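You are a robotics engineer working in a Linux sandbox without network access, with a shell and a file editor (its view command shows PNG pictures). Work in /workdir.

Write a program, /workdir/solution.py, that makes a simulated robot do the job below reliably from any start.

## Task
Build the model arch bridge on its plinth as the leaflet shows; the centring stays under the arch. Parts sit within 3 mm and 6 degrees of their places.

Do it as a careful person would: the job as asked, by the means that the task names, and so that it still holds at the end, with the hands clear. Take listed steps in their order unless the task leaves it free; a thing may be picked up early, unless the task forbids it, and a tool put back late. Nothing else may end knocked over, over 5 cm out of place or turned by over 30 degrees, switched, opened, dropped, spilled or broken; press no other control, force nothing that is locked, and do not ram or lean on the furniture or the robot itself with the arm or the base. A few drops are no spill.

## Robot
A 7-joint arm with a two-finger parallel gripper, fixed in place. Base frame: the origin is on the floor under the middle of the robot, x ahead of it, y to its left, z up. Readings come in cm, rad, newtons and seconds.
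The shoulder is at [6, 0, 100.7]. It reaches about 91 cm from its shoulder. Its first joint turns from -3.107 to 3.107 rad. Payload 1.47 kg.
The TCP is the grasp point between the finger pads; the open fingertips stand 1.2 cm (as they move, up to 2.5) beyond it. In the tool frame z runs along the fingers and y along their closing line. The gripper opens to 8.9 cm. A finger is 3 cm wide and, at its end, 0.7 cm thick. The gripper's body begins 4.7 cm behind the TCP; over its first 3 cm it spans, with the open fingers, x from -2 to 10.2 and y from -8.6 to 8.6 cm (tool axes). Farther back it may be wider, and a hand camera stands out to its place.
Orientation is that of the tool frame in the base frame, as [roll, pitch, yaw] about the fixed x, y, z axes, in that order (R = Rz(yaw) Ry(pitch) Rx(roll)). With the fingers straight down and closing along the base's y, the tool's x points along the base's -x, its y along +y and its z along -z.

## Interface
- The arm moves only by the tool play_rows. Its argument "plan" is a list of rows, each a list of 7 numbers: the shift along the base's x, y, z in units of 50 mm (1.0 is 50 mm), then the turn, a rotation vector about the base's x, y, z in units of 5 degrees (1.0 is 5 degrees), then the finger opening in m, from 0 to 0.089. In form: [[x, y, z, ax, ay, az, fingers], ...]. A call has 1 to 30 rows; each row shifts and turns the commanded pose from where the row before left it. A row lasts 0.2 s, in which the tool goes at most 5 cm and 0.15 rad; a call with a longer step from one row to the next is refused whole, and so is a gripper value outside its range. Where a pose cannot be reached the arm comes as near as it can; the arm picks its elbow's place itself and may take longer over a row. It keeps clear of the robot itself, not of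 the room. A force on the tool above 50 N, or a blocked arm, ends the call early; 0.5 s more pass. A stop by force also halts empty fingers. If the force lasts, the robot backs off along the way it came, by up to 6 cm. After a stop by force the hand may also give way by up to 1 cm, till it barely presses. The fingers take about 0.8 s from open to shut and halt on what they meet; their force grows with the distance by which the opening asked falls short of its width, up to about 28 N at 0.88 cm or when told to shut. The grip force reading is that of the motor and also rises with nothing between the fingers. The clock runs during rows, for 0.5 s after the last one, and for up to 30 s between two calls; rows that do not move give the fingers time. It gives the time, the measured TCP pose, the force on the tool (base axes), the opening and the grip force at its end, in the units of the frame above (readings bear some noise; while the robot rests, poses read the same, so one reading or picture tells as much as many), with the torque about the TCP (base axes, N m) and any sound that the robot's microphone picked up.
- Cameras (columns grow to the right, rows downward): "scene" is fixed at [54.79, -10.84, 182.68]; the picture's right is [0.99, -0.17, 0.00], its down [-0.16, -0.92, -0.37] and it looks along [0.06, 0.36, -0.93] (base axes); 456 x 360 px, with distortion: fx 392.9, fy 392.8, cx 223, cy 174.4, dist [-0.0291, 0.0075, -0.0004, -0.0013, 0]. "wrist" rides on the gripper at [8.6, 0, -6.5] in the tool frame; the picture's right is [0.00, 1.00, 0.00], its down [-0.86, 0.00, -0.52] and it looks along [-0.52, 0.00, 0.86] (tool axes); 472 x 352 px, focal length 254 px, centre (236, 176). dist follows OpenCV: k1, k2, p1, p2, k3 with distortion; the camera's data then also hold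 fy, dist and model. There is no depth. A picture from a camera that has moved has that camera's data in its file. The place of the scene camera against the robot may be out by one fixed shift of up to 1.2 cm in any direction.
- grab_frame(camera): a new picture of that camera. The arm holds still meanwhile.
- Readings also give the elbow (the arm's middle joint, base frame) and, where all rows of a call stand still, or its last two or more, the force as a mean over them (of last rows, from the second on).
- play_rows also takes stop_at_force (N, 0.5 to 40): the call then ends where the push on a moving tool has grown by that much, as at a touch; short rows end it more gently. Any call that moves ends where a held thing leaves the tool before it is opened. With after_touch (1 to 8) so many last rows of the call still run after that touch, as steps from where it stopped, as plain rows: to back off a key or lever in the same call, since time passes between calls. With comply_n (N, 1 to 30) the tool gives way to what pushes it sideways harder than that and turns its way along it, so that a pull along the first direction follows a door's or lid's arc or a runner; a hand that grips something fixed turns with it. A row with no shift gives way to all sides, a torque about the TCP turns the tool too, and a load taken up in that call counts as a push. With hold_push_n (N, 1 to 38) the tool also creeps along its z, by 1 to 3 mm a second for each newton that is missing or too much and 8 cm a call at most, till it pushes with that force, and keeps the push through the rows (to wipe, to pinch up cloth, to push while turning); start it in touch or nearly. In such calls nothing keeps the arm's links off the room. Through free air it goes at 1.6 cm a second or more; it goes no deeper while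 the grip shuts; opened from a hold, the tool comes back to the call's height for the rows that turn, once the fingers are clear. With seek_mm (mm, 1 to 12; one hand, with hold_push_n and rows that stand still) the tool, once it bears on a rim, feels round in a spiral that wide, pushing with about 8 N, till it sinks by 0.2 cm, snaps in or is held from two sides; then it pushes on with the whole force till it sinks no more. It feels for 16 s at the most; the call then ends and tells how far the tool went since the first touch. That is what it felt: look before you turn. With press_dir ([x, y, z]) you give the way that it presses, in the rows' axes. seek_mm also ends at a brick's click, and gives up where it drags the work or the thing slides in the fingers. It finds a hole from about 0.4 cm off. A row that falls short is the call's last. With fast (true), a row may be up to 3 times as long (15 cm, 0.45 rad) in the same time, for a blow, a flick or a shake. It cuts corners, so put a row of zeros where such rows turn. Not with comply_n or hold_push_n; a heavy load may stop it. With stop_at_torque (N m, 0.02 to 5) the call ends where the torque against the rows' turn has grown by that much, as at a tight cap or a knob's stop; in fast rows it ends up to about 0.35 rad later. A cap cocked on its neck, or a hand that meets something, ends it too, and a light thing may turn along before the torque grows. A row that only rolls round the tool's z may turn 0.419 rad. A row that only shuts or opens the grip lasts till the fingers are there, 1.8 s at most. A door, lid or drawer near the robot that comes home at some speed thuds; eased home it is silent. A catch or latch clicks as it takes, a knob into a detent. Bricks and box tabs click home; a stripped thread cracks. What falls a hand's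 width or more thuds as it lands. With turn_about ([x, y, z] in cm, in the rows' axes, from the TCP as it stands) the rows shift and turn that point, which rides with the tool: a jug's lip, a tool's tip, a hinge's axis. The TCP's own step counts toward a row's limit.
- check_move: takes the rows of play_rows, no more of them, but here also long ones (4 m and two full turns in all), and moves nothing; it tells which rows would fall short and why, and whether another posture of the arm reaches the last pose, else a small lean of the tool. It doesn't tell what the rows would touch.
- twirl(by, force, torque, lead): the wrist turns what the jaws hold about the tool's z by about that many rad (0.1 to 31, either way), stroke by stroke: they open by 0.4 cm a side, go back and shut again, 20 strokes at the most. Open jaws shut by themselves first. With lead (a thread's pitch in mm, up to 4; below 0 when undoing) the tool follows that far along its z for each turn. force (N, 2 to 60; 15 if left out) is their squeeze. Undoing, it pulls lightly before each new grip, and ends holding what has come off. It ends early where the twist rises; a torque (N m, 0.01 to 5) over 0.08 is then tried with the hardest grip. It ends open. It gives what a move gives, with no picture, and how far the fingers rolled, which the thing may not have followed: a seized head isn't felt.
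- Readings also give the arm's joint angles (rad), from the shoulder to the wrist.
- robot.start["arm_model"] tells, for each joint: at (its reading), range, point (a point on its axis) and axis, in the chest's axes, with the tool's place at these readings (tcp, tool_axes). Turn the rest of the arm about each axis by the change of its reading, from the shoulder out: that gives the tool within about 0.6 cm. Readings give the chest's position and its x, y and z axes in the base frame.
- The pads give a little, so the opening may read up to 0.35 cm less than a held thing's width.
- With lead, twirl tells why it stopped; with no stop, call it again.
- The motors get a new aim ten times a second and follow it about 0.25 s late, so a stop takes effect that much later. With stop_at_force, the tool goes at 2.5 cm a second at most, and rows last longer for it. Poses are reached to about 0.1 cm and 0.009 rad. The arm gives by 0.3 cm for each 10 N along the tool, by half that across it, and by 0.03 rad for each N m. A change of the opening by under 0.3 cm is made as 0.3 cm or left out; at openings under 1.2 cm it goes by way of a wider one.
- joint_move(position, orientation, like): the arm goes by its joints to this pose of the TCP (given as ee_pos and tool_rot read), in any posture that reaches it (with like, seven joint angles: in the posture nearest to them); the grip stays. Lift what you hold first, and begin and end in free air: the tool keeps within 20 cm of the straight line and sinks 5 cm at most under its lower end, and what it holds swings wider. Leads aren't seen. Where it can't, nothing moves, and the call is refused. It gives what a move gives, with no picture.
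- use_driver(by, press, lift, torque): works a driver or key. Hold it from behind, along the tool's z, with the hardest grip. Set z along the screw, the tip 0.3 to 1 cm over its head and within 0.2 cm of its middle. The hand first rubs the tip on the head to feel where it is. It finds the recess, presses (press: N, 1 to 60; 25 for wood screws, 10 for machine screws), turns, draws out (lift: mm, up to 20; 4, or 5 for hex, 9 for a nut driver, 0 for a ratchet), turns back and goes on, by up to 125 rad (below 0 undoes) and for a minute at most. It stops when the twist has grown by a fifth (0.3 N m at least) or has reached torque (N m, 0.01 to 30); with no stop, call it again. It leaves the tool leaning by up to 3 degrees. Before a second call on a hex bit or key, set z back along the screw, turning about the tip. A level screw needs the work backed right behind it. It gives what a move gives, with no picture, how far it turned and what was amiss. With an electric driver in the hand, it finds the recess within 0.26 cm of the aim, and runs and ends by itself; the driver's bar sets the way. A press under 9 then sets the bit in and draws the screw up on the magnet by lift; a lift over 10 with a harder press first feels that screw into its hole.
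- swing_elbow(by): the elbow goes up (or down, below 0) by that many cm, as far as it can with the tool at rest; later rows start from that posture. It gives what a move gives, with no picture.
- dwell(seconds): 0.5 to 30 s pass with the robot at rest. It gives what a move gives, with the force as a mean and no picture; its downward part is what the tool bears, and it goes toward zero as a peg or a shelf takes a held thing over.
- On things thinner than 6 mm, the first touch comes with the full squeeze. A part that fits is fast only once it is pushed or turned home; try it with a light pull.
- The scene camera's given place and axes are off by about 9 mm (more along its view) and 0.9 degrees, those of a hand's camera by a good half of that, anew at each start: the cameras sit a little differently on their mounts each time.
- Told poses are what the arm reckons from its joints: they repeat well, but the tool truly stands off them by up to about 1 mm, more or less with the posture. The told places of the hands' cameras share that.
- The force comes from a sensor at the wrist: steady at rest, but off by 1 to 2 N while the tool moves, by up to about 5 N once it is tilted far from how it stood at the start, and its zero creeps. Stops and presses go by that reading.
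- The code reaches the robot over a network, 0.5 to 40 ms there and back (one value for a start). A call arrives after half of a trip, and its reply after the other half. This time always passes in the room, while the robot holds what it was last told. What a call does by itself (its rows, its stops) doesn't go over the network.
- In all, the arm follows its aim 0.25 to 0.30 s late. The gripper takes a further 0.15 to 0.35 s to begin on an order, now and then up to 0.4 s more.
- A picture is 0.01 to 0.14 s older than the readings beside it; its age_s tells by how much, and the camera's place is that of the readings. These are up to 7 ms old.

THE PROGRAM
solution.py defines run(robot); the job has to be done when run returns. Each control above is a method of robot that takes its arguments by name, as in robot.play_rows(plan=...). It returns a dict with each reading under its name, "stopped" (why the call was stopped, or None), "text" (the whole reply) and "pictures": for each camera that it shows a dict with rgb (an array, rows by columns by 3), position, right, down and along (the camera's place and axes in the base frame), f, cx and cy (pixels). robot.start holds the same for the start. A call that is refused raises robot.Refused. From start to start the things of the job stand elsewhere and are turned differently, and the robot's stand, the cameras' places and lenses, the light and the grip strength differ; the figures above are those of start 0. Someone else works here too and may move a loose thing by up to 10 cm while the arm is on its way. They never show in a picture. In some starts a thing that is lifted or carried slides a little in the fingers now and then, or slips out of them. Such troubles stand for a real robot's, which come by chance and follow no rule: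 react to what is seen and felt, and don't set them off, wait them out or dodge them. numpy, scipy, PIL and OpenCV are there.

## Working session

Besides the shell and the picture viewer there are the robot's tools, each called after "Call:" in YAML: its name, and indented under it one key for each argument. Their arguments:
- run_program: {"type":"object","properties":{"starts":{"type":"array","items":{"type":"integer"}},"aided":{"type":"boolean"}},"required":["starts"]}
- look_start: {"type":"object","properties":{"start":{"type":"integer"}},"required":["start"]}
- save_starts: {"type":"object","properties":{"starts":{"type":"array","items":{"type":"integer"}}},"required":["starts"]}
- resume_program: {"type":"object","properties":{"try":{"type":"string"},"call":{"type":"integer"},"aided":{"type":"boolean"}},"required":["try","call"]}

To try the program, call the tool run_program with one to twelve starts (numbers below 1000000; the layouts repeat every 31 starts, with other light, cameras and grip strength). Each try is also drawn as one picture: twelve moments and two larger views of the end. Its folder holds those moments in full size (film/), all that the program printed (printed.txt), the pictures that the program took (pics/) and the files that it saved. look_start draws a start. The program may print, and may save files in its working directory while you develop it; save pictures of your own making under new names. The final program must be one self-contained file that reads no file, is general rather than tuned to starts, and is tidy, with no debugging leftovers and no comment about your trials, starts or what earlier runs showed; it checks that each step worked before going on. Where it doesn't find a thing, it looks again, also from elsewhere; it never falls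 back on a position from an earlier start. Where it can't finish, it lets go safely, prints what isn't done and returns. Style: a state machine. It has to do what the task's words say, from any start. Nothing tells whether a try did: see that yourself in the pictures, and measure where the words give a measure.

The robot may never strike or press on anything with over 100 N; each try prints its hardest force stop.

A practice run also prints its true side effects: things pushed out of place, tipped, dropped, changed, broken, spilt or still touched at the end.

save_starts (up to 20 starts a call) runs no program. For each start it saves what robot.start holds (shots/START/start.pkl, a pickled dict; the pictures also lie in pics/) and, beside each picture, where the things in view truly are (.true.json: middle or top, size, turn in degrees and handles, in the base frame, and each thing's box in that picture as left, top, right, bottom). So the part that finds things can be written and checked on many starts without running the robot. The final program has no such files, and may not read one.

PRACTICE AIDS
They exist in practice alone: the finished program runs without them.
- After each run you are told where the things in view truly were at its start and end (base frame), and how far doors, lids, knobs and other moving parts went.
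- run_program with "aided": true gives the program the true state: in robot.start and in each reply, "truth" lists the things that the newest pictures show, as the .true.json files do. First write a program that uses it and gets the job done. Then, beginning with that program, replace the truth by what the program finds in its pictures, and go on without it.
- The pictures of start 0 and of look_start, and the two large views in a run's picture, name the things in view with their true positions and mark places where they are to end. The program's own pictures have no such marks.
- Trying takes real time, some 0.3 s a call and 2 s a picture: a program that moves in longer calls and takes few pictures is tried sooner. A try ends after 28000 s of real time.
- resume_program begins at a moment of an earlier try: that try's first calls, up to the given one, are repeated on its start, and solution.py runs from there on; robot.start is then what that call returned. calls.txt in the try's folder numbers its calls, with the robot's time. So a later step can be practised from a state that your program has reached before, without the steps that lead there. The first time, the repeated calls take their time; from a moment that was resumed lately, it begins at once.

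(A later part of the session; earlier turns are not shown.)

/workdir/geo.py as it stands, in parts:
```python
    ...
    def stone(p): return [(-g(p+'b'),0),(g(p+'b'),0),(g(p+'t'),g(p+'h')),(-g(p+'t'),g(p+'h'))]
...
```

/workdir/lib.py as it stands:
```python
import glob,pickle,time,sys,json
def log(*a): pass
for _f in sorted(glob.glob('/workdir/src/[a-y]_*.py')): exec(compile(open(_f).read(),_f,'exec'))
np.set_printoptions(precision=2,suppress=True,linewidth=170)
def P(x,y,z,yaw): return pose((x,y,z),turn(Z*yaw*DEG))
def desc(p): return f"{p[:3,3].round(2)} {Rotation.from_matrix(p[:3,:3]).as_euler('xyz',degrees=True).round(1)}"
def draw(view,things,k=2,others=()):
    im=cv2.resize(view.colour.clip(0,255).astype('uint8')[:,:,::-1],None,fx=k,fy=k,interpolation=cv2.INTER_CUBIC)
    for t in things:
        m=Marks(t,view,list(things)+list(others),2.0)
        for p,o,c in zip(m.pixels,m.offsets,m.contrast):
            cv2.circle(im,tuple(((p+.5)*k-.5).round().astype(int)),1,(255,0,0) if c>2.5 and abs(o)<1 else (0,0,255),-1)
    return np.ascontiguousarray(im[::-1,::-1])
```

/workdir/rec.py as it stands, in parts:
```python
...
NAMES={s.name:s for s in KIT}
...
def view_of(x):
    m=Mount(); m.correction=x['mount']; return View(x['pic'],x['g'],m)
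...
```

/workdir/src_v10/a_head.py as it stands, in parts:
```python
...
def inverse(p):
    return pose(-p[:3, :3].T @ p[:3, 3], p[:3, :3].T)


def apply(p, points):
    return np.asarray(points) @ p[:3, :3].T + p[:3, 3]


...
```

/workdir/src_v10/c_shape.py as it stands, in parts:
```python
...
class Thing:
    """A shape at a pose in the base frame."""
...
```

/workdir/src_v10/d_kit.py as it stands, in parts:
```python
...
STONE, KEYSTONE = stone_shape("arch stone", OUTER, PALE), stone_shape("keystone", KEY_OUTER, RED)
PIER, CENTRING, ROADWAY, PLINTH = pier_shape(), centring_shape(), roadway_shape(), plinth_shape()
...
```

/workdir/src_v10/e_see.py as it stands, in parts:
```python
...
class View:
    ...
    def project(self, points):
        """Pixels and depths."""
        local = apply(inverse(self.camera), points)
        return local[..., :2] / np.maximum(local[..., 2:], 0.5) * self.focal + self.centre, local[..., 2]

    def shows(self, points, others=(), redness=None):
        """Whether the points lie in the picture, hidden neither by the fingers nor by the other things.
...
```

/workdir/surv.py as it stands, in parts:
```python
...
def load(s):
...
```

```bash
cd /workdir && cat src/f_parts.py && sed -n 1,213p src/e_see.py
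```

```text
# ---------------------------------------------------------------- finding the parts

SURE = 0.64                   # the agreement from which a part counts as seen
LIKELY = 0.55                 # the same, at a place where it is expected


def same_place(a, b, tolerance=0.3):
    """Whether two things of one shape take up the same room."""
    ours, theirs = apply(a.at, a.shape.corners), apply(b.at, b.shape.corners)
    return norm(ours[:, None] - theirs).min(1).max() < tolerance


class Ground:
    """A map of the heights on which a part may lie, in the site frame."""
    CORNER, CELLS, STEP = np.array([-56.0, -26.0]), np.array([448, 240]), 0.25

    def __init__(self, site, things):
        grid = self.CORNER + self.STEP * (np.moveaxis(np.indices(self.CELLS), 0, -1) + 0.5)
        self.heights = np.full(self.CELLS, -99.0)
        for thing in things:
            at = inverse(site) @ thing.at
            for solid in thing.shape.solids:
                corners = apply(at, solid.corners)[:, :2]
                under = np.all(within(grid, (corners.min(0), corners.max(0))), axis=-1)
                normals = solid.normals @ at[:3, :3].T
                rise = np.where(np.abs(normals[:, 2]) < 1e-6, 1e-6, normals[:, 2])
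                cuts = -(grid[under] @ normals[:, :2].T + solid.offsets - normals @ at[:3, 3]) / rise
                top, bottom = cuts[:, rise > 0].min(1), cuts[:, rise < 0].max(1)
                self.heights[under] = np.maximum(self.heights[under], np.where(top > bottom, top, -99))
        self.heights = cv2.erode(self.heights, np.ones((3, 3), np.uint8))

    def height(self, points):
        cells = np.clip(((points[..., :2] - self.CORNER) / self.STEP).astype(int), 0, self.CELLS - 1)
        return self.heights[cells[..., 0], cells[..., 1]]

    def lay(self, shape, middles, rotations):
        """The poses at which the shape, with its middle over these places, comes to bear."""
        local = np.vstack([shape.corners, shape.samples(shape.radius / 2)[0]]) - shape.middle
        points = local @ rotations.transpose(0, 2, 1)
        points[..., :2] += middles[:, None, :2]
        places = np.c_[middles[:, :2], np.max(self.height(points) - points[..., 2], axis=1)]
        return poses(places - rotations @ shape.middle, rotations)


def likeness(shape, guesses, views, masks, blur):
    """For each guessed pose, how well edges (to within `blur` cm) and colour in the views bear it out."""
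    local, along, edge = shape.samples(0.5)
    shares = np.cumsum(shape.weights[edge])
    pick = np.searchsorted(shares, (np.arange(count := min(int(12 * shape.radius), 60)) + 0.5) / count * shares[-1])
    local, along, edge = np.float32(local[pick]), np.float32(along[pick]), edge[pick]
    points = np.vstack([local, np.float32(shape.core)])
    found, total, coloured, shown = np.zeros((4, len(guesses)))
    for view, mask in zip(views, masks):
        pixels, depths = view.project(guesses[:, :3, 3] + guesses[:, :3, :3] @ shape.middle)
        rows = np.flatnonzero((depths > shape.radius) & np.all(within(pixels, (0, view.size)), axis=1))
        seen = np.float32(inverse(view.camera) @ guesses[rows])
        x, y, z = ((seen[:, k, :3] @ points.T) + seen[:, k, 3:] for k in range(3))
        x, y = x / z, y / z
        at = (np.clip(y * view.focal + view.centre[1] + 0.5, 0, view.size[1] - 1).astype(np.int32) * view.size[0]
              + np.clip(x * view.focal + view.centre[0] + 0.5, 0, view.size[0] - 1).astype(np.int32))
        n, free = len(local), mask.ravel()[at]
        coloured[rows] += np.sum(free[:, n:] * within(view.redness.ravel()[at[:, n:]], shape.redness), 1)
        shown[rows] += free[:, n:].sum(1)
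        eyes = -np.einsum("nij,ni->nj", seen[:, :3, :3], seen[:, :3, 3])
        a, b = (eyes @ np.float32(m[edge].T) > np.sum(m[edge] * local, 1) for m in (shape.normal_a, shape.normal_b))
        weights = free[:, :n] * ((a | b) - np.float32(0.5) * (a & b))
        dx, dy, dz = (seen[:, k, :3] @ along.T for k in range(3))
        way = (np.arctan2(dy - y[:, :n] * dz, dx - x[:, :n] * dz) * (8 / np.pi) + 8.5).astype(np.int32) % 8
        gaps = view.edge_distances.ravel()[way * mask.size + at[:, :n]] * z[:, :n] / (view.focal * blur)
        found[rows] += np.sum(weights / (1 + gaps * gaps), 1)
        total[rows] += weights.sum(1)
    return found / (total + 0.25 * len(local)) * (coloured / (shown + 1)) ** 2


def leaders(scores, groups, each):
    """The indices of the best `each` of every group, the best first."""
    order = np.lexsort((-scores, groups))
    order = order[np.arange(len(order)) - np.searchsorted(groups[order], groups[order]) < each]
    return order[np.argsort(-scores[order])]


def guess_poses(shape, views, masks, site, ground, places, random):
    """Likely poses of the shape with its middle near the places, by a search that narrows round the best."""
    rests = shape.resting_turns()
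    rests = np.concatenate([rests, [np.eye(3)] * 3])

    def fresh(around, spread, count):
        leans = random.normal(size=(count, 3)) * random.choice([0, 0, 0.3], size=(count, 1))
        turns = turn(leans) @ about_z(random.uniform(0, 2 * np.pi, count)) @ random.choice(rests, count)
        return random.choice(around, count) + spread * random.normal(size=(count, 3)), turns

    middles, rotations = fresh(places, 0.3, int(np.clip(len(places) * 4 * shape.radius, 4000, 25000)))
    for step, kept in enumerate((400, 300, 250, 200, 150, 120, 100, 80, 60, 60)):
        blur = 0.45 * shape.radius ** 0.4 * 0.85 ** step
        guesses = site @ ground.lay(shape, middles, rotations)
        scores = np.concatenate([likeness(shape, guesses[k:k + 2000], views, masks, blur)
                                 for k in range(0, len(guesses), 2000)])
        facing = np.argmax(np.c_[rotations[:, 2], -rotations[:, 2]], 1)
        groups = np.c_[np.round(middles[:, :2] / 3), facing, np.abs(rotations[:, 0, :2]).argmax(1)] @ [1e4, 100, 2, 1]
        best, winners = leaders(scores, groups, 3)[:kept], guesses[leaders(scores, groups, 1)[:16]]
        parents = np.repeat(best, 8)
        noise = random.normal(size=(len(parents), 6)) * blur * random.uniform(0.2, 1, (len(parents), 1))
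        noise[:, 3:5] *= random.integers(2, size=(len(parents), 1))
        noise[:, 3:] *= 1.3 / shape.radius
        new_middles, new_rotations = fresh(middles[best[:kept // 4]], shape.radius / 6, 5000 if step < 3 else 1)
        middles = np.vstack([middles[best], middles[parents] + noise[:, :3], new_middles])
        rotations = np.vstack([rotations[best], turn(noise[:, 3:]) @ rotations[parents], new_rotations])
    return winners


def overlap(a, b):
    """How deep either thing's edges lie inside the other."""
    return -min(one.distance(apply(other.at, np.vstack([other.shape.samples(0.8)[0], other.shape.core]))).min()
                for one, other in ((a, b), (b, a)))


def find_parts(shape, count, views, site, fixtures, known, region, hints=(), seed=0):
    """Up to `count` things of that shape, other than the known ones, in the region (x, y) or at the hinted poses."""
    ground, masks = Ground(site, fixtures + known), [view.uncovered(known) for view in views]
    places = np.array([(x, y, 0.0) for x in np.arange(*region[0]) for y in np.arange(*region[1])])
    places[:, 2] = ground.height(places) + (0.5 if shape is ROADWAY else 1.3)
    votes = np.zeros((2, len(places)))
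    for view, mask in zip(views, masks):
        pixels, depths = view.project(apply(site, places))
        columns, rows = np.clip(pixels, 0, view.size - 1).astype(int).T
        near_edge = view.edge_distances[-1, rows, columns] * depths / view.focal < 2.4
        votes += mask[rows, columns] * [within(view.redness[rows, columns], shape.redness) & near_edge, depths > 0]
    off_leaflet = LEAFLET.solids[0].distance(places * [1, 1, 0]) > 1
    places = places[(votes[0] > 0.7 * votes[1]) & (votes[1] > 1) & off_leaflet]
    guesses = guess_poses(shape, views, masks, site, ground, places, np.random.default_rng(seed)) if len(places) else []
    rivals, found = [], []
    for guess, least in [(hint, LIKELY) for hint in hints] + [(guess, SURE) for guess in guesses]:
        thing = Thing(shape, guess)
        showing = [view for view in views if view.shows(apply(guess, shape.core), known).mean() > 0.4]
        if len(showing) > 1 and not any(same_place(thing, rival, 0.15) for _, rival in rivals):
            fit([thing], showing, known, reaches=(3, 2, 1.5), spread=(0.5, 0.2))
            score = agreement(thing, showing, known)[0]
            if score > least:
                rivals.append((score, thing))
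    log("rivals", shape.name, len(places), [round(r[0], 2) for r in sorted(rivals, key=lambda r: -r[0])][:8])
    for _, thing in sorted(rivals, key=lambda rival: -rival[0]):
        if len(found) < count and all(overlap(thing, other) < 0.4 for other in fixtures + known + found):
            found.append(thing)
    return found


def guess_plinth(old, views):
    """Likely poses of the plinth round its old one."""
    x, y, yaw = np.mgrid[-12:12.1:0.8, -12:12.1:0.8, -40:41:4].reshape(3, -1)
    guesses, masks = old @ poses(np.c_[x, y, 0 * x], about_z(yaw * DEG)), [view.uncovered([]) for view in views]
    return list(guesses[np.argsort(-likeness(PLINTH, guesses, views, masks, 0.5))[:5]])


# ---------------------------------------------------------------- measuring in the hand camera's pictures

CAMERA = pose((8.63, 0, -6.49), np.array([[0, 1, 0], [-0.8556, 0, -0.5177], [-0.5177, 0, 0.8556]]).T)
HUE_FIRST = np.float32([[0.5, 0.5, 0.5], [1.8, -1.8, 0], [0.7, 0.7, -1.4]]).T


def fingertip(opening):
    """How far the fingertips stand beyond the TCP; they swing on links."""
    return np.sqrt(5.5 ** 2 - (opening / 2 - 0.9) ** 2) - 3.0


@functools.lru_cache(maxsize=64)
def finger_solids(opening):
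    tip, solids = fingertip(opening), []
    for side in (-1, 1):
        for x, (near, far), (back, front) in ((1.5, (0, 0.7), (4.5, 0)), (1.0, (0.5, 1.1), (4.5, 0.5)),
                                              (1.7, (0.3, 2.2), (6.5, 3.9)), (1.1, (0.5, 4.4), (9.5, 5.6))):
            solids.append(box((-x, x), (side * (opening / 2 + near), side * (opening / 2 + far)),
                              (tip - back, tip - front)))
    return solids


class Mount:
    """How the hand camera truly sits, as a correction to its told pose, and how well that is known."""

    def __init__(self):
        self.correction = np.eye(4)
        self.certainty = np.diag(1 / np.repeat([0.5, 0.015], 3) ** 2)


class View:
    """One picture of the hand camera."""

    def __init__(self, picture, opening, mount):
        axes = np.array([picture["right"], picture["down"], picture["along"]], float).T
        self.told, self.mount = pose(picture["position"], turn(turn_vector(axes))), mount
        self.tool = self.told @ inverse(CAMERA)
        self.slack = np.zeros(6)
        self.focal, self.centre = picture["f"], np.array([picture["cx"] - 0.5, picture["cy"] - 0.5])
        self.colour = cv2.GaussianBlur(np.asarray(picture["rgb"], np.float32), (0, 0), 0.7)
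        self.size = np.array(self.colour.shape[1::-1])
        self.slope_x, self.slope_y = cv2.Scharr(self.colour, -1, 1, 0) / 32, cv2.Scharr(self.colour, -1, 0, 1) / 32
        self.redness = np.log((self.colour[..., 0] + 8) / (self.colour[..., 1] + 8))
        self.fingers = Thing(plain("fingers", *finger_solids(opening)), self.tool)

    def edge_distances(self):
        """How far each pixel lies from an edge of each of eight directions, and lastly from any strong edge."""
        gx, gy = self.slope_x @ HUE_FIRST, self.slope_y @ HUE_FIRST
        xx, xy, yy = (cv2.GaussianBlur(np.sum(a * b, 2), (0, 0), 0.8) for a, b in ((gx, gx), (gx, gy), (gy, gy)))
        angle, strength = np.arctan2(2 * xy, xx - yy) / 2, np.sqrt(np.hypot(xx - yy, 2 * xy))
        slopes = [(20 * strength * part).astype(np.int16) for part in (np.cos(angle), np.sin(angle))]
        maps = np.full((8,) + angle.shape, 99, np.float32)
        for least, handicap in ((3, 2.0), (7, 0.0)):
            edges = cv2.Canny(*slopes, 20 * least, 30 * least, L2gradient=True) > 0
            for k in range(8):
                along = edges & (np.abs(np.cos(angle - k * np.pi / 8)) < 0.3)
                maps[k] = np.minimum(maps[k], cv2.distanceTransform(np.uint8(~along), cv2.DIST_L2, 3) + handicap)
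        return np.concatenate([maps, [cv2.distanceTransform(np.uint8(~edges), cv2.DIST_L2, 3)]])

    def uncovered(self, things):
        """A mask of the pixels that neither the fingers nor the things cover."""
        mask = np.zeros(self.redness.shape, np.uint8)
        mask[3:-3, 3:-3] = 1
        for thing in [self.fingers] + list(things):
            for solid in thing.shape.solids:
                outline = cv2.convexHull(self.project(apply(thing.at, solid.corners))[0].round().astype(np.int32))
                cv2.fillConvexPoly(mask, outline, 0)
        return cv2.erode(mask, np.ones((5, 5), np.uint8))

    @property
    def camera(self):
        return nudged(self.told @ self.mount.correction, self.slack)

    @property
    def hand(self):
        """The tool's pose as the things in the picture place it."""
        return self.camera @ inverse(CAMERA @ self.mount.correction)

    def project(self, points):
        """Pixels and depths."""
        local = apply(inverse(self.camera), points)
        return local[..., :2] / np.maximum(local[..., 2:], 0.5) * self.focal + self.centre, local[..., 2]

    def shows(self, points, others=(), redness=None):
        """Whether the points lie in the picture, hidden neither by the fingers nor by the other things.

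        Points of the given colour also show where they border on a part of another colour.
        """
        pixels, depths = self.project(points)
        eye = self.camera[:3, 3]
        shown = (depths > 3) & np.all((pixels > 4) & (pixels < self.size - 5), axis=-1)
        shown[shown] = ~self.fingers.hides(eye, points[shown], 0.15)
        for other in others:
            seam = redness is not None and other.shape in KIT and other.shape.redness != redness
            shown[shown] = ~other.hides(eye, points[shown], -0.12 if seam else 0.05)
        return shown

    @staticmethod
    def read(image, pixels):
        flat = pixels.reshape(len(pixels), -1, 2).astype(np.float32)
        values = cv2.remap(image, flat, None, cv2.INTER_CUBIC, borderMode=cv2.BORDER_REPLICATE)
        return values.reshape(pixels.shape[:-1] + image.shape[2:])


class Marks:
    """Points on the edges of a thing that one view should show, each matched with the nearest edge that it does."""

    def __init__(self, thing, view, others, reach):
        shape, eye = thing.shape, view.camera[:3, 3]
        scale = view.focal / norm(thing.middle - eye)
        local, along, edge = shape.samples(5 / scale)
        points = apply(thing.at, local)
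        towards = unit(apply(inverse(thing.at), eye) - local)
        wide_a = np.sum(shape.normal_a[edge] * towards, 1) * shape.width_a[edge] * scale
        wide_b = np.sum(shape.normal_b[edge] * towards, 1) * shape.width_b[edge] * scale
        sliver = ((wide_a > 0) & (wide_a < 2.5)) | ((wide_b > 0) & (wide_b < 2.5))
        pixels = view.project(points)[0]
        tangents = view.project(points + 0.01 * along @ thing.at[:3, :3].T)[0] - pixels
        keep = (np.maximum(wide_a, wide_b) > 0) & ~(sliver & (np.minimum(wide_a, wide_b) > 0))
        keep &= (norm(tangents) > 0.003 * scale) & ~thing.hides(eye, points, -0.03)
        keep[keep] = view.shows(points[keep], [other for other in others if other is not thing], shape.redness)
        self.thing, self.view, self.local, self.pixels = thing, view, local[keep], pixels[keep]
        self.shares = (np.where(np.minimum(wide_a, wide_b) <= 0, 1, 0.5) * shape.weights[edge])[keep]
        tangents = unit(tangents[keep])
        self.normals = tangents[:, ::-1] * [1, -1]
        self.offsets, self.contrast = self.search(tangents, reach) if keep.any() else (np.zeros(0), np.zeros(0))
        self.weights = np.clip((self.contrast - 1.5) / 8, 0, 1) * np.where(sliver[keep], 0.3, 1)

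    def search(self, tangents, reach):
        """How far along its normal each point finds an edge of the right direction, and that edge's contrast."""
        step = 0.5 if reach < 5 else 1.0
        offsets = np.arange(-reach - step, reach + 1.5 * step, step)
        grid = (self.pixels[:, None, None] + offsets[:, None, None] * self.normals[:, None, None]
                + np.array([-2.0, 0, 2.0])[:, None] * tangents[:, None, None])
        gx, gy = View.read(self.view.slope_x, grid).mean(2), View.read(self.view.slope_y, grid).mean(2)
        across = norm(gx * self.normals[:, None, :1] + gy * self.normals[:, None, 1:])
        along = norm(gx * tangents[:, None, :1] + gy * tangents[:, None, 1:])
        before, peak, after = across[:, :-2], across[:, 1:-1], across[:, 2:]
        contrast = np.maximum(peak - 1.5 * along[:, 1:-1], 0) * (peak >= before) * (peak > after)
        rows = np.arange(len(peak))
        best = np.argmax(np.minimum(contrast, 25) * np.exp(-0.7 * (offsets[1:-1] / reach) ** 2), 1)
        before, peak, after = before[rows, best], peak[rows, best], after[rows, best]
        fine = np.clip(0.5 * (before - after) / np.minimum(before - 2 * peak + after, -1e-6), -0.5, 0.5)
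        return offsets[1:-1][best] + step * fine, contrast[rows, best]

    def linearised(self):
        """The misses in pixels, and how they grow as the thing or the camera is nudged."""
        camera, points = self.view.camera, apply(self.thing.at, self.local)
        pixels, depths = self.view.project(points)
        slant = np.sum(self.normals * (pixels - self.view.centre), 1)
        rate = np.c_[self.normals * self.view.focal, -slant] / depths[:, None] @ camera[:3, :3].T
        misses = np.sum((pixels - self.pixels) * self.normals, 1) - self.offsets
        return (misses, np.c_[rate, np.cross(points - self.thing.at[:3, 3], rate)],
                -np.c_[rate, np.cross(points - camera[:3, 3], rate)])


EDGE_NOISE = 0.7              # pixels, allowing for neighbouring marks that err alike
ARM_NOISE = np.repeat([0.04, 0.0015], 3)
FIXED = (1e-5, 1e-6)


def fit(things, views, others=(), reaches=(5, 3, 2, 1.5), spread=(2.0, 0.5), axes=np.eye(3), slack=None,
        calibrate=False):
    """Moves the things till their edges lie on those in the views.

    `spread` is how far (cm, rad) each is expected to be from where it starts, along and about `axes`.  With
    `slack` the single views may be out by that much, and with `calibrate` the camera's mount is fitted too.
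    """
    mount, count = views[0].mount, 6 * len(things)
    first, first_mount, first_slack = [t.at for t in things], mount.correction, [view.slack for view in views]
    scaled = block_diag(axes, axes) / np.repeat(spread, 6 // len(spread))
    prior = block_diag(*[scaled @ scaled.T] * len(things), mount.certainty if calibrate else 1e12 * np.eye(6),
                       *[1e12 * np.eye(6) if slack is None else np.diag(slack ** -2.0)] * len(views))
    for reach in reaches:
        marks = [(i, k, Marks(thing, view, list(things) + list(others), reach))
                 for i, thing in enumerate(things) for k, view in enumerate(views)]
        for softness in (reach, reach / 2, max(reach / 4, 0.4)):
            drift = np.concatenate([difference(a, thing.at) for a, thing in zip(first, things)]
                                   + [difference(np.eye(4), inverse(first_mount) @ mount.correction)]
                                   + [view.slack - a for a, view in zip(first_slack, views)])
            matrix, pull = prior.copy(), -prior @ drift
            for i, k, m in marks:
                misses, by_thing, by_camera = m.linearised()
                by_mount = (by_camera.reshape(-1, 2, 3) @ m.view.camera[:3, :3]).reshape(-1, 6)
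                rates = np.c_[by_thing, by_mount, by_camera]
                weights = m.weights / (1 + (misses / softness) ** 2) / EDGE_NOISE ** 2
                at = np.r_[6 * i:6 * i + 6, count:count + 6, count + 6 + 6 * k:count + 12 + 6 * k]
                matrix[np.ix_(at, at)] += rates.T @ (rates * weights[:, None])
                pull[at] -= rates.T @ (weights * misses)
            steps = np.linalg.solve(matrix, pull).reshape(-1, 6)
            for thing, step in zip(things, steps):
                thing.at = nudged(thing.at, step)
            if calibrate:
                mount.correction = mount.correction @ nudged(np.eye(4), steps[len(things)])
            for view, step in zip(views, steps[len(things) + 1:]):
                view.slack = view.slack + step


def agreement(thing, views, others=()):
    """The share of the thing's edges and colour that the views bear out, and how many marks that rests on."""
    found = total = count = 0.0
    core, coloured = apply(thing.at, thing.shape.core), [1.0]
    for view in views:
        shown = core[view.shows(core, [other for other in others if other is not thing])]
        columns, rows = view.project(shown)[0].round().astype(int).T
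        coloured.extend(within(view.redness[rows, columns], thing.shape.redness))
        marks = Marks(thing, view, others, 2.0)
        found += marks.shares @ (np.clip((marks.contrast - 1) / 2.5, 0, 1) * np.exp(-(marks.offsets / 1.2) ** 2))
        total, count = total + marks.shares.sum(), count + len(marks.shares)
    return found / max(total, 1.0) * min(np.mean(coloured) + 0.1, 1.0), count
```

```bash
cd /workdir && sed -n 1,192p runs/032_start600060/log.txt | grep -E "^(STATE|TROUBLE|found|rivals road|site|overview)" | cut -c1-130; python rec.py 032_start600060 0 2 3 4 >/dev/null; cat rec.py
```

```text
STATE locate 0.000 [real 0 cpu 1 call 0]
overview ((0.9637930539873337), 144.0)
site [0.94, 0.94, 0.94, 0.94, 0.4, 0.93, 0.43] [64.702 28.617 81.48 ] [-0.18  -0.207 -0.065  0.009  0.002 -0.006]
STATE survey 59.600 [real 69 cpu 5 call 59]
rivals roadway 1393 []
found pier mid[24.81  4.52  5.36] rpy[  -0.1    0.3 -145.2] err[-0.   -0.05  0.04]
found pier mid[-24.87   6.07   5.37] rpy[  -0.1   -0.1 -123.9] err[ 0.03 -0.05  0.03]
found centring mid[-24.49  -3.44   3.22] rpy[  -0.4   -0.  -177.2] err[ 0.   -0.06  0.  ]
found keystone mid[38.21 -2.5   0.44] rpy[ 2.1 77.8 -7.4] err[-0.04  0.03  0.14]
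found arch stone mid[ 31.56 -15.15   1.37] rpy[ -0.   -0.1 -30.6] err[ 0.03 -0.06 -0.01]
found arch stone mid[24.35 -9.91  1.39] rpy[  0.2   0.  -72.5] err[ 0.   -0.07 -0.01]
found arch stone mid[-20.51 -12.48   1.44] rpy[-0.7  0.2 -3. ] err[-0.04 -0.09  0.03]
found arch stone mid[-27.1  -11.56   1.44] rpy[-0.2  0.  11.7] err[ 0.03 -0.09  0.03]
rivals roadway 1162 []
rivals roadway 1162 []
rivals roadway 1009 []
rivals roadway 1009 []
rivals roadway 1009 []
rivals roadway 1139 []
rivals roadway 1139 []
rivals roadway 1139 []
rivals roadway 1002 [0.74]
rivals roadway 14 [0.74]
found arch stone mid[-27.18 -11.6    1.38] rpy[-0.8  0.2 11.4] err[-0.06 -0.07 -0.03]
rivals roadway 1002 []
rivals roadway 1002 [0.7]
rivals roadway 11 [0.71, 0.7]
found roadway mid[ 29.36 -19.32  12.38] rpy[ 74.6 -86.   15.2] err[ 16.44 -25.16  11.5 ]
STATE choose 452.600 [real 683 cpu 73 call 397]
# rec.py <run dir> <idx...> : overlays what the program believed AFTER each picture (state at the next one) -> v/rec.png
from lib import *
NAMES={s.name:s for s in KIT}
def load_rec(d):
    r=pickle.load(open(f'/workdir/runs/{d}/rec.pkl','rb'))
    for x in r['rec']: x['pic']['rgb']=cv2.imdecode(x['pic']['rgb'],1)
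    return r
def view_of(x):
    m=Mount(); m.correction=x['mount']; return View(x['pic'],x['g'],m)
def things_of(x,v):
    t=[Thing(NAMES[n],a) for n,a in x['parts']]+[Thing(PLINTH,x.get('plinth',x['site']))]
    if x['held']: t.append(Thing(NAMES[x['held'][0]],v.hand@x['held'][1]))
    return t
def sheet(ims,cols,out='v/rec.png'):
    while len(ims)%cols: ims.append(ims[0]*0)
    cv2.imwrite(out,np.vstack([np.hstack(ims[i:i+cols]) for i in range(0,len(ims),cols)]))
if __name__=='__main__':
    r=load_rec(sys.argv[1])['rec']; ims=[]
    ids=[a for a in sys.argv[2:] if not a.startswith('-')]
    k=1.5 if len(ids)<=4 else 1
    for a in ids:
        i=int(a); v=view_of(r[i]); x=r[min(i+1,len(r)-1)] if '-n' in sys.argv else r[i]
        im=draw(v,[] if '-p' in sys.argv else things_of(x,v),k); cv2.putText(im,a,(5,20),0,.7,(0,255,255),2); ims.append(im)
    sheet(ims,2 if len(ims)<=4 else 3)
```

View /workdir/v/rec.png

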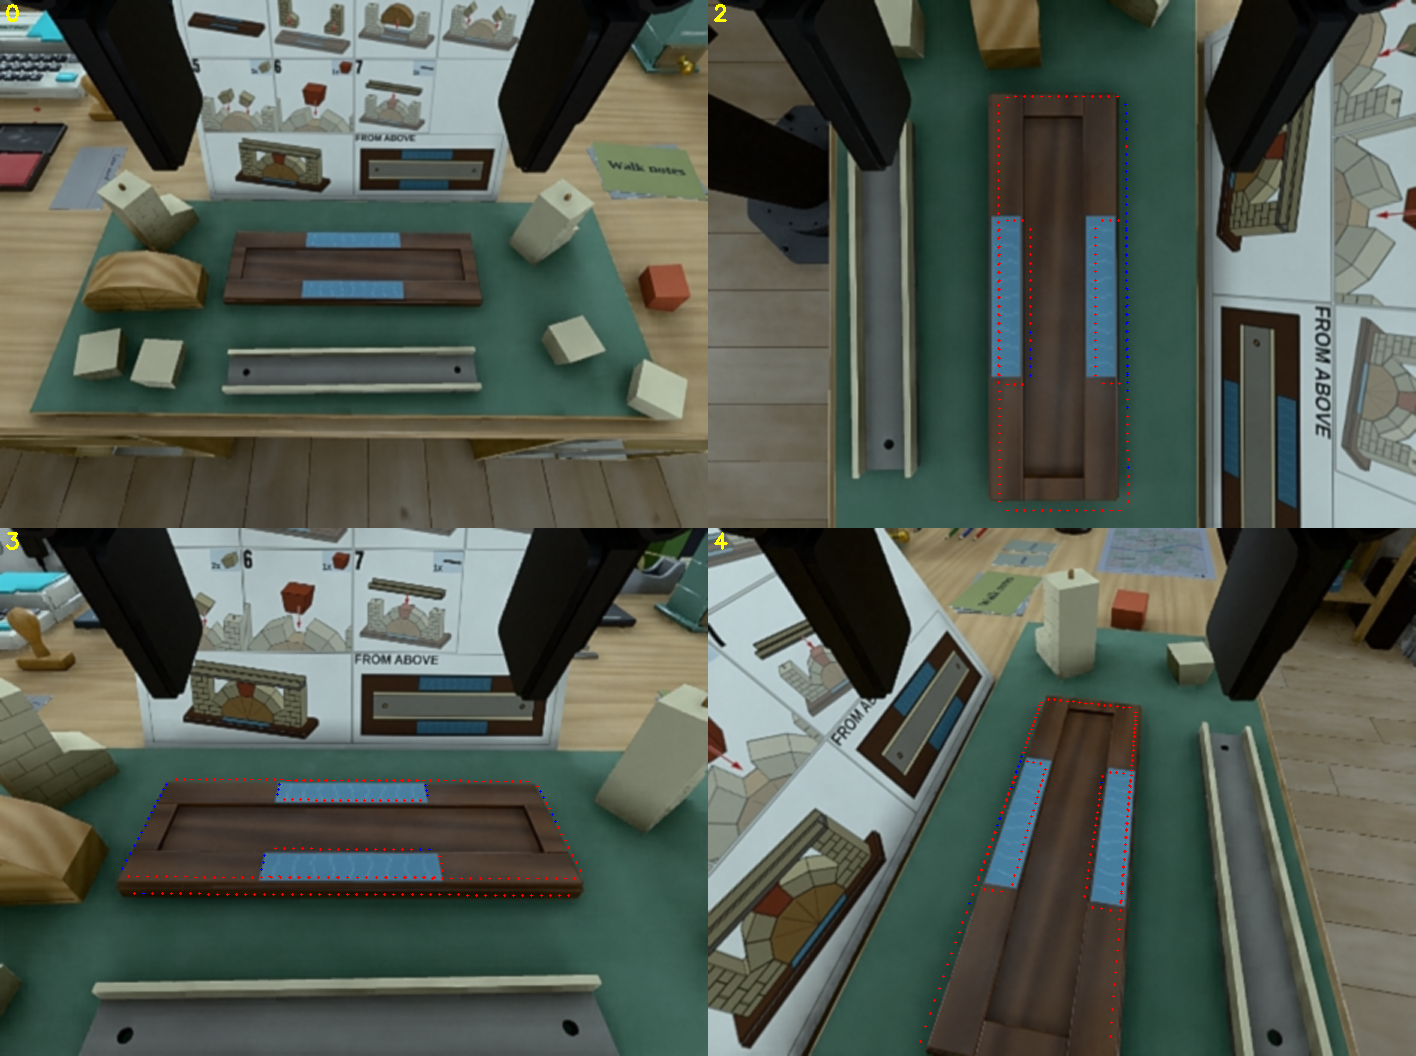

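```bash
cd /workdir && cat > t_cast.py <<'E'
# colours of the surfaces in the first pictures of all recorded runs
from lib import *
import rec,os
rows=[]; seen=set()
for f in sorted(glob.glob('runs/*/rec.pkl')):
    run=f.split('/')[1]; st=run.split('start')[1]
    if st in seen: continue
    try:
        r=pickle.load(open(f,'rb'))['rec']
        x=next(x for x in r if len(x['parts'])>=8)
    except Exception: continue
    if x['parts'] and max(np.abs(apply(inverse(x['site']),a[:3,3])[2]) for n,a in x['parts'] if n=='keystone')>5: continue
    seen.add(st); site=x['site']; vs=[]
    for y in r[:12]:
        y['pic']['rgb']=cv2.imdecode(y['pic']['rgb'],1); y['mount']=x['mount']; vs.append(rec.view_of(y))
    parts=[Thing(rec.NAMES[n],a) for n,a in x['parts'] if n!='roadway']
    def red(P,views,oth=parts):
        o=[]
        for v in views:
            p=P[v.shows(P,oth)]; c,w=v.project(p)[0].round().astype(int).T; o+=list(v.redness[w,c])
        return np.percentile(o,[5,50,95]) if o else np.full(3,np.nan)
    g=lambda xs,ys,z:apply(site,[(a,b,z) for a in xs for b in ys])
    out=[red(g(np.arange(-9,9),(-13.3,-13,-12.7),.7),vs),red(g(np.arange(-5,5.1),(-3.5,3.5),1.7),vs[:6])[1:2],red(g(np.arange(-12,12.1),(-1,0,1),1.2),vs[:6])[1:2],red(g(np.arange(-12,12.1),(-8,8),0),vs[:6])[1:2]]
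    for sh in (STONE,PIER,CENTRING,KEYSTONE):
        o=[]
        for p in parts:
            if p.shape is sh: o.append(red(apply(p.at,sh.core),vs,[q for q in parts if q is not p]))
        out.append(np.nanmean(o,0))
    rows.append((st,np.concatenate(out)))
pickle.dump(rows,open('data/cast.pkl','wb'))
rows.sort(key=lambda r:r[1][1])
print(len(rows),'deck(3) water wood board stone(3) pier(3) centring(3) key(3)')
for st,v in rows[:8]+rows[len(rows)//2:len(rows)//2+1]+rows[-5:]: print(st.rjust(7),v)
A=np.array([v for _,v in rows])
for k,n in ((3,'water'),(4,'wood'),(5,'board')): print(n,'mean',np.nanmean(A[:,k]).round(3),'resid sd',np.nanstd(A[:,[1,7,10,13,16]]-A[:,[k]],0).round(3))
print('raw sd',np.nanstd(A[:,[1,7,10,13,16]],0).round(3),'mean',np.nanmean(A,0))
E
timeout 560 python t_cast.py; grep -n "redness" src/*.py | cut -c1-160
```

```text
77 deck(3) water wood board stone(3) pier(3) centring(3) key(3)
 600060 [-0.09 -0.08 -0.07 -0.51  0.16 -0.43 -0.05 -0.05 -0.04 -0.05 -0.03  0.    0.11  0.15  0.2   0.54  0.56  0.78]
 600040 [-0.05 -0.04 -0.03 -0.44  0.19 -0.35 -0.01 -0.01  0.   -0.01  0.    0.05  0.15  0.18  0.23  0.54  0.6   0.77]
 500011 [-0.04 -0.03 -0.02 -0.41  0.16 -0.31 -0.    0.01  0.02  0.    0.02  0.07  0.16  0.19  0.22  0.52  0.57  0.8 ]
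 600010 [-0.04 -0.03 -0.02 -0.46  0.22 -0.39  0.    0.01  0.03  0.01  0.01  0.08  0.16  0.21  0.25  0.54  0.61  0.81]
    142 [-0.03 -0.02 -0.01 -0.46  0.27 -0.4  -0.    0.    0.02 -0.    0.02  0.06  0.15  0.21  0.24  0.56  0.64  0.73]
 600016 [-0.03 -0.01  0.   -0.44  0.23 -0.34 -0.02 -0.01  0.03 -0.    0.02  0.07  0.15  0.19  0.22  0.46  0.51  0.69]
      4 [-0.03 -0.01  0.   -0.43  0.22 -0.34  0.02  0.02  0.03  0.02  0.03  0.09  0.17  0.21  0.26  0.59  0.64  0.86]
     91 [-0.01 -0.01  0.01 -0.43  0.28 -0.36  0.01  0.02  0.04  0.02  0.04  0.07  0.18  0.21  0.26  0.54  0.6   0.83]
    155 [ 0.04  0.05  0.07 -0.43  0.38 -0.37  0.07  0.08  0.09  0.07  0.08  0.17  0.23  0.27  0.32  0.59  0.64  0.82]
 500030 [ 0.11  0.12  0.13 -0.26  0.32 -0.16  0.12  0.14  0.17  0.11  0.16  0.23  0.29  0.33  0.38  0.65  0.7   0.84]
    140 [ 0.11  0.12  0.13 -0.28  0.35 -0.18  0.11  0.12  0.19  0.1   0.14  0.23  0.28  0.32  0.35  0.64  0.67  0.79]
     11 [ 0.11  0.13  0.15 -0.29  0.39 -0.2   0.04  0.11  0.21  0.13  0.17  0.23  0.29  0.34  0.38  0.71  0.77  0.92]
     21 [ 0.13  0.15  0.18 -0.35  0.49 -0.28  0.15  0.16  0.21  0.15  0.17  0.27  0.32  0.37  0.43  0.74  0.8   0.94]
 600043 [ 0.18  0.19  0.22 -0.27  0.5  -0.17  0.08  0.13  0.22  0.08  0.17  0.25  0.33  0.39  0.44  0.74  0.83  0.87]
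water mean -0.372 resid sd [0.04 0.04 0.04 0.04 0.06]
wood mean 0.302 resid sd [0.04 0.05 0.05 0.04 0.05]
board mean -0.288 resid sd [0.06 0.05 0.05 0.06 0.07]
raw sd [0.05 0.04 0.04 0.04 0.05] mean [ 0.04  0.05  0.07 -0.37  0.3  -0.29  0.06  0.07  0.1   0.06  0.09  0.15  0.23  0.27  0.32  0.6   0.66  0.83]
src/c_shape.py:72:    def __init__(self, name, solids, edges, redness=(-9, 9)):
src/c_shape.py:73:        self.name, self.solids, self.redness = name, solids, redness
src/d_kit.py:23:def stone_shape(name, outer, redness):
src/d_kit.py:28:    return Shape(name, [slab(outline, HALF)], slab_edges(outline, HALF), redness)
src/e_see.py:45:        self.redness = np.log((self.colour[..., 0] + 8) / (self.colour[..., 1] + 8))
src/e_see.py:65:        mask = np.zeros(self.redness.shape, np.uint8)
src/e_see.py:87:    def shows(self, points, others=(), redness=None):
src/e_see.py:97:            seam = redness is not None and other.shape in KIT and other.shape.redness != redness
src/e_see.py:124:        keep[keep] = view.shows(points[keep], [other for other in others if other is not thing], shape.redness)
src/e_see.py:209:        coloured.extend(within(view.redness[rows, columns], thing.shape.redness))
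src/f_parts.py:64:        coloured[rows] += np.sum(free[:, n:] * within(view.redness.ravel()[at[:, n:]], shape.redness), 1)
src/f_parts.py:129:        votes += mask[rows, columns] * [within(view.redness[rows, columns], shape.redness) & near_edge, depths > 0]
```

```bash
cd /workdir && python - <<'E'
import pickle,numpy as np
np.set_printoptions(precision=3,suppress=True,linewidth=170)
rows=pickle.load(open('data/cast.pkl','rb')); A=np.array([v for _,v in rows]); A=A[~np.isnan(A).any(1)]
for name,t in (('none',0*A[:,3]),('water+wood',(A[:,3]+A[:,4])/2),('0.8 of it',.8*(A[:,3]+A[:,4])/2)):
    print(name,'mean',t.mean().round(3),'sd',t.std().round(3),'range',t.min().round(2),t.max().round(2)); t=t-t.mean()
    for n,k in (('deck',0),('stone',6),('pier',9),('centring',12),('key',15)):
        B=A[:,k:k+3]-t[:,None]; print('  ',n,'sd',B[:,1].std().round(3),'lowest 5%',B[:,0].min().round(2),'highest 95%',B[:,2].max().round(2))
    B=A[:,5]-t; print('   board',B.min().round(2),B.max().round(2))
E
for s in 600061 600063; do echo == $s; sed -n '/EMULATED DROP 2/,$p' runs/032_start$s/log.txt | grep -E "^(EMUL|STATE (app|take|put|rel|give)|TROUBLE|found|MOVE)|refused|route|not arr|  plinth|held|carry" | cut -c1-215 | head -44; done
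```

```text
none mean 0.0 sd 0.0 range -0.0 -0.0
   deck sd 0.046 lowest 5% -0.09 highest 95% 0.22
   stone sd 0.038 lowest 5% -0.05 highest 95% 0.22
   pier sd 0.043 lowest 5% -0.05 highest 95% 0.27
   centring sd 0.042 lowest 5% 0.11 highest 95% 0.44
   key sd 0.054 lowest 5% 0.39 highest 95% 1.0
   board -0.45 -0.16
water+wood mean -0.035 sd 0.047 range -0.17 0.12
   deck sd 0.011 lowest 5% 0.02 highest 95% 0.12
   stone sd 0.019 lowest 5% -0.08 highest 95% 0.16
   pier sd 0.017 lowest 5% -0.07 highest 95% 0.24
   centring sd 0.013 lowest 5% 0.17 highest 95% 0.4
   key sd 0.038 lowest 5% 0.39 highest 95% 0.99
   board -0.44 -0.21
0.8 of it mean -0.028 sd 0.038 range -0.14 0.09
   deck sd 0.013 lowest 5% 0.02 highest 95% 0.12
   stone sd 0.015 lowest 5% -0.05 highest 95% 0.16
   pier sd 0.016 lowest 5% -0.04 highest 95% 0.24
   centring sd 0.012 lowest 5% 0.17 highest 95% 0.41
   key sd 0.037 lowest 5% 0.39 highest 95% 0.99
   board -0.43 -0.21
== 600061
EMULATED DROP 2 roadway mid[-0.41 -2.76 14.68] rpy[ 0.2 -0.2 -3. ] err[-2.27 -1.97  0.43]
TROUBLE emulated drop
  route 1 0 1.500
  route 1 0 1.500
  plinth 321.000 [0.5, 0.32, 0.37, 0.19, 0.35, 0.3, 0.23] [ 0.005  0.23   0.001  0.     0.    -0.009]
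  route 1 0 1.500
  route 1 0 1.500
  route 1 0 1.500
found roadway mid[-0.66 -5.67  1.85] rpy[-154.5   -0.1   -0.8] err[-0.07 -0.06  0.11]
MOVE roadway mid[-0.66 -5.67  1.85] rpy[-154.5   -0.1   -0.8] err[-0.07 -0.06  0.11] -> roadway mid[-23.49  -8.46   0.95] rpy[180.   0. 105.] err[-18.17  14.12  -0.74] kind 234 open 6.2 | z[-0.34  0.41 -0.85] x[ 0.9
STATE approach 1047.800 [real 1923 cpu 195 call 789]
  route 1 0 1.500
STATE take 1092.500 [real 1978 cpu 195 call 805]
  held [0.85, 0.88, 0.87, 0.28, 0.87, 0.85, 0.88, 0.85, 0.26, 0.53, 0.12, 0.07, 0.88, 0.88, 0.4, 0.13, 0.13, 0.1, 0.07] [ 0.044  0.011  0.006  0.002 -0.003 -0.003]
STATE put_aside 1096.600 [real 1990 cpu 196 call 809]
  carry 2.177 0.000 0.000
  route 5 4 1.500
STATE release 1108.400 [real 2024 cpu 197 call 816]
  route 1 0 1.500
  route 1 0 1.500
  plinth 117.000 [0.67, 0.75] [ 0.114  0.15   0.001  0.     0.    -0.01 ]
MOVE roadway mid[-23.48  -8.51   0.89] rpy[-179.8   -0.5  104.9] err[-0.1  -0.12  0.1 ] -> roadway mid[-23.49  -8.46   0.95] rpy[  0.   0. 105.] err[-0.07 -0.08  0.16] kind 309 open 6.2 | z[-0.26  0.97  0.01] x[ 0. 
STATE approach 1125.900 [real 2080 cpu 225 call 832]
  route 3 0 1.500
  refused 2 [-1.049  0.97  -0.141  2.662 -2.236 -1.248 -0.353] [-1.122  1.17  -0.212  2.634 -2.233 -1.308 -0.625]
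  refused 1 [-1.086  1.068 -0.178  2.649 -2.236 -1.279 -0.487] [-1.122  1.17  -0.212  2.634 -2.233 -1.308 -0.625]
  refused 0 [-1.108  1.121 -0.192  2.641 -2.236 -1.293 -0.555] [-1.122  1.17  -0.212  2.634 -2.233 -1.308 -0.625]
TROUBLE the arm refused a move (it found no way there; nothing moved)
  not arrived None [-13.132  -3.191  16.782  -0.001   0.001   0.001]
TROUBLE the hand can't be drawn clear
  not arrived None [-13.056  -3.163  16.802  -0.      0.001  -0.001]
TROUBLE the hand can't be drawn clear
  not arrived None [-13.067  -3.165  16.807   0.      0.      0.   ]
TROUBLE the hand can't be drawn clear
  not arrived None [-13.067  -3.165  16.807   0.     -0.001   0.002]
TROUBLE the hand can't be drawn clear
  not arrived None [-13.066  -3.165  16.804  -0.     -0.     -0.002]
TROUBLE the hand can't be drawn clear
  not arrived None [-13.066  -3.165  16.804   0.      0.      0.   ]
TROUBLE the hand can't be drawn clear
  not arrived None [-13.066  -3.165  16.804   0.      0.      0.   ]
TROUBLE the hand can't be drawn clear
  not arrived None [-13.066  -3.165  16.804   0.      0.      0.   ]
TROUBLE the hand can't be drawn clear
== 600063
EMULATED DROP 2 roadway mid[ 0.2  -6.25 14.83] rpy[  0.1   0.1 177.9] err[-4.39 -4.66  0.64]
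TROUBLE emulated drop
  route 1 0 1.500
  route 1 0 1.500
  plinth 340.000 [0.63, 0.64] [ 0.031  0.125  0.     0.     0.    -0.   ]
  route 1 0 1.500
  route 1 0 1.500
  route 1 0 1.500
found roadway mid[ 0.74 -7.23  1.42] rpy[-16.2  -0.  179.8] err[ 0.06 -0.04  0.03]
MOVE roadway mid[ 0.74 -7.23  1.42] rpy[-16.2  -0.  179.8] err[ 0.06 -0.04  0.03] -> roadway mid[22.   -3.    0.95] rpy[ 0.  0. 60.] err[ 18.06 -12.11  -0.49] kind 255 open 8.9 | ASKEW z[ 0.01  0.32 -0.95] x[-0.9 -0
STATE approach 1263.400 [real 2182 cpu 219 call 970]
  route 1 0 1.500
STATE take 1306.600 [real 2238 cpu 219 call 980]
  held [0.07, 0.1, 0.07, 0.13, 0.19, 0.17, 0.3, 0.8, 0.79, 0.65, 0.51, 0.84, 0.79, 0.66, 0.79, 0.84, 0.41, 0.23, 0.41, 0.4, 0.55, 0.53, 0.55, 0.66, 0.4, 0.55, 0.56, 0.56, 0.57, 0.59] [ 0.205  2.19   0.479 -0.076  0.
STATE put_aside 1310.900 [real 2253 cpu 221 call 984]
  carry 1.940 1.000 0.000
  route 0 4 1.500
  route 0 4 0.700
  route 0 1 0.700
  route 0 0 0.500
TROUBLE no free way for the arm
STATE put_aside 1328.300 [real 2293 cpu 229 call 987]
  carry 1.940 0.000 0.000
  route 2 4 1.500
STATE release 1352.500 [real 2353 cpu 241 call 996]
  route 1 0 1.500
  route 1 0 1.500
  plinth 101.000 [0.5, 0.17, 0.39, 0.39, 0.3, 0.41, 0.34] [ 0.031  0.125  0.     0.     0.    -0.   ]
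  route 1 0 1.500
  route 1 0 1.500
  route 1 0 1.500
  route 1 0 1.500
  route 1 0 1.500
  route 1 0 1.500
  route 1 0 1.500
  route 1 0 1.500
  route 1 0 1.500
  route 1 0 1.500
  route 1 0 1.500
  plinth 1139.000 [0.5, 0.08, 0.47, 0.47, 0.47, 0.45, 0.23] [ 0.031  0.125  0.     0.     0.    -0.   ]
  route 1 0 1.500
  route 1 0 1.500
  route 1 0 1.500
  route 1 0 1.500
```

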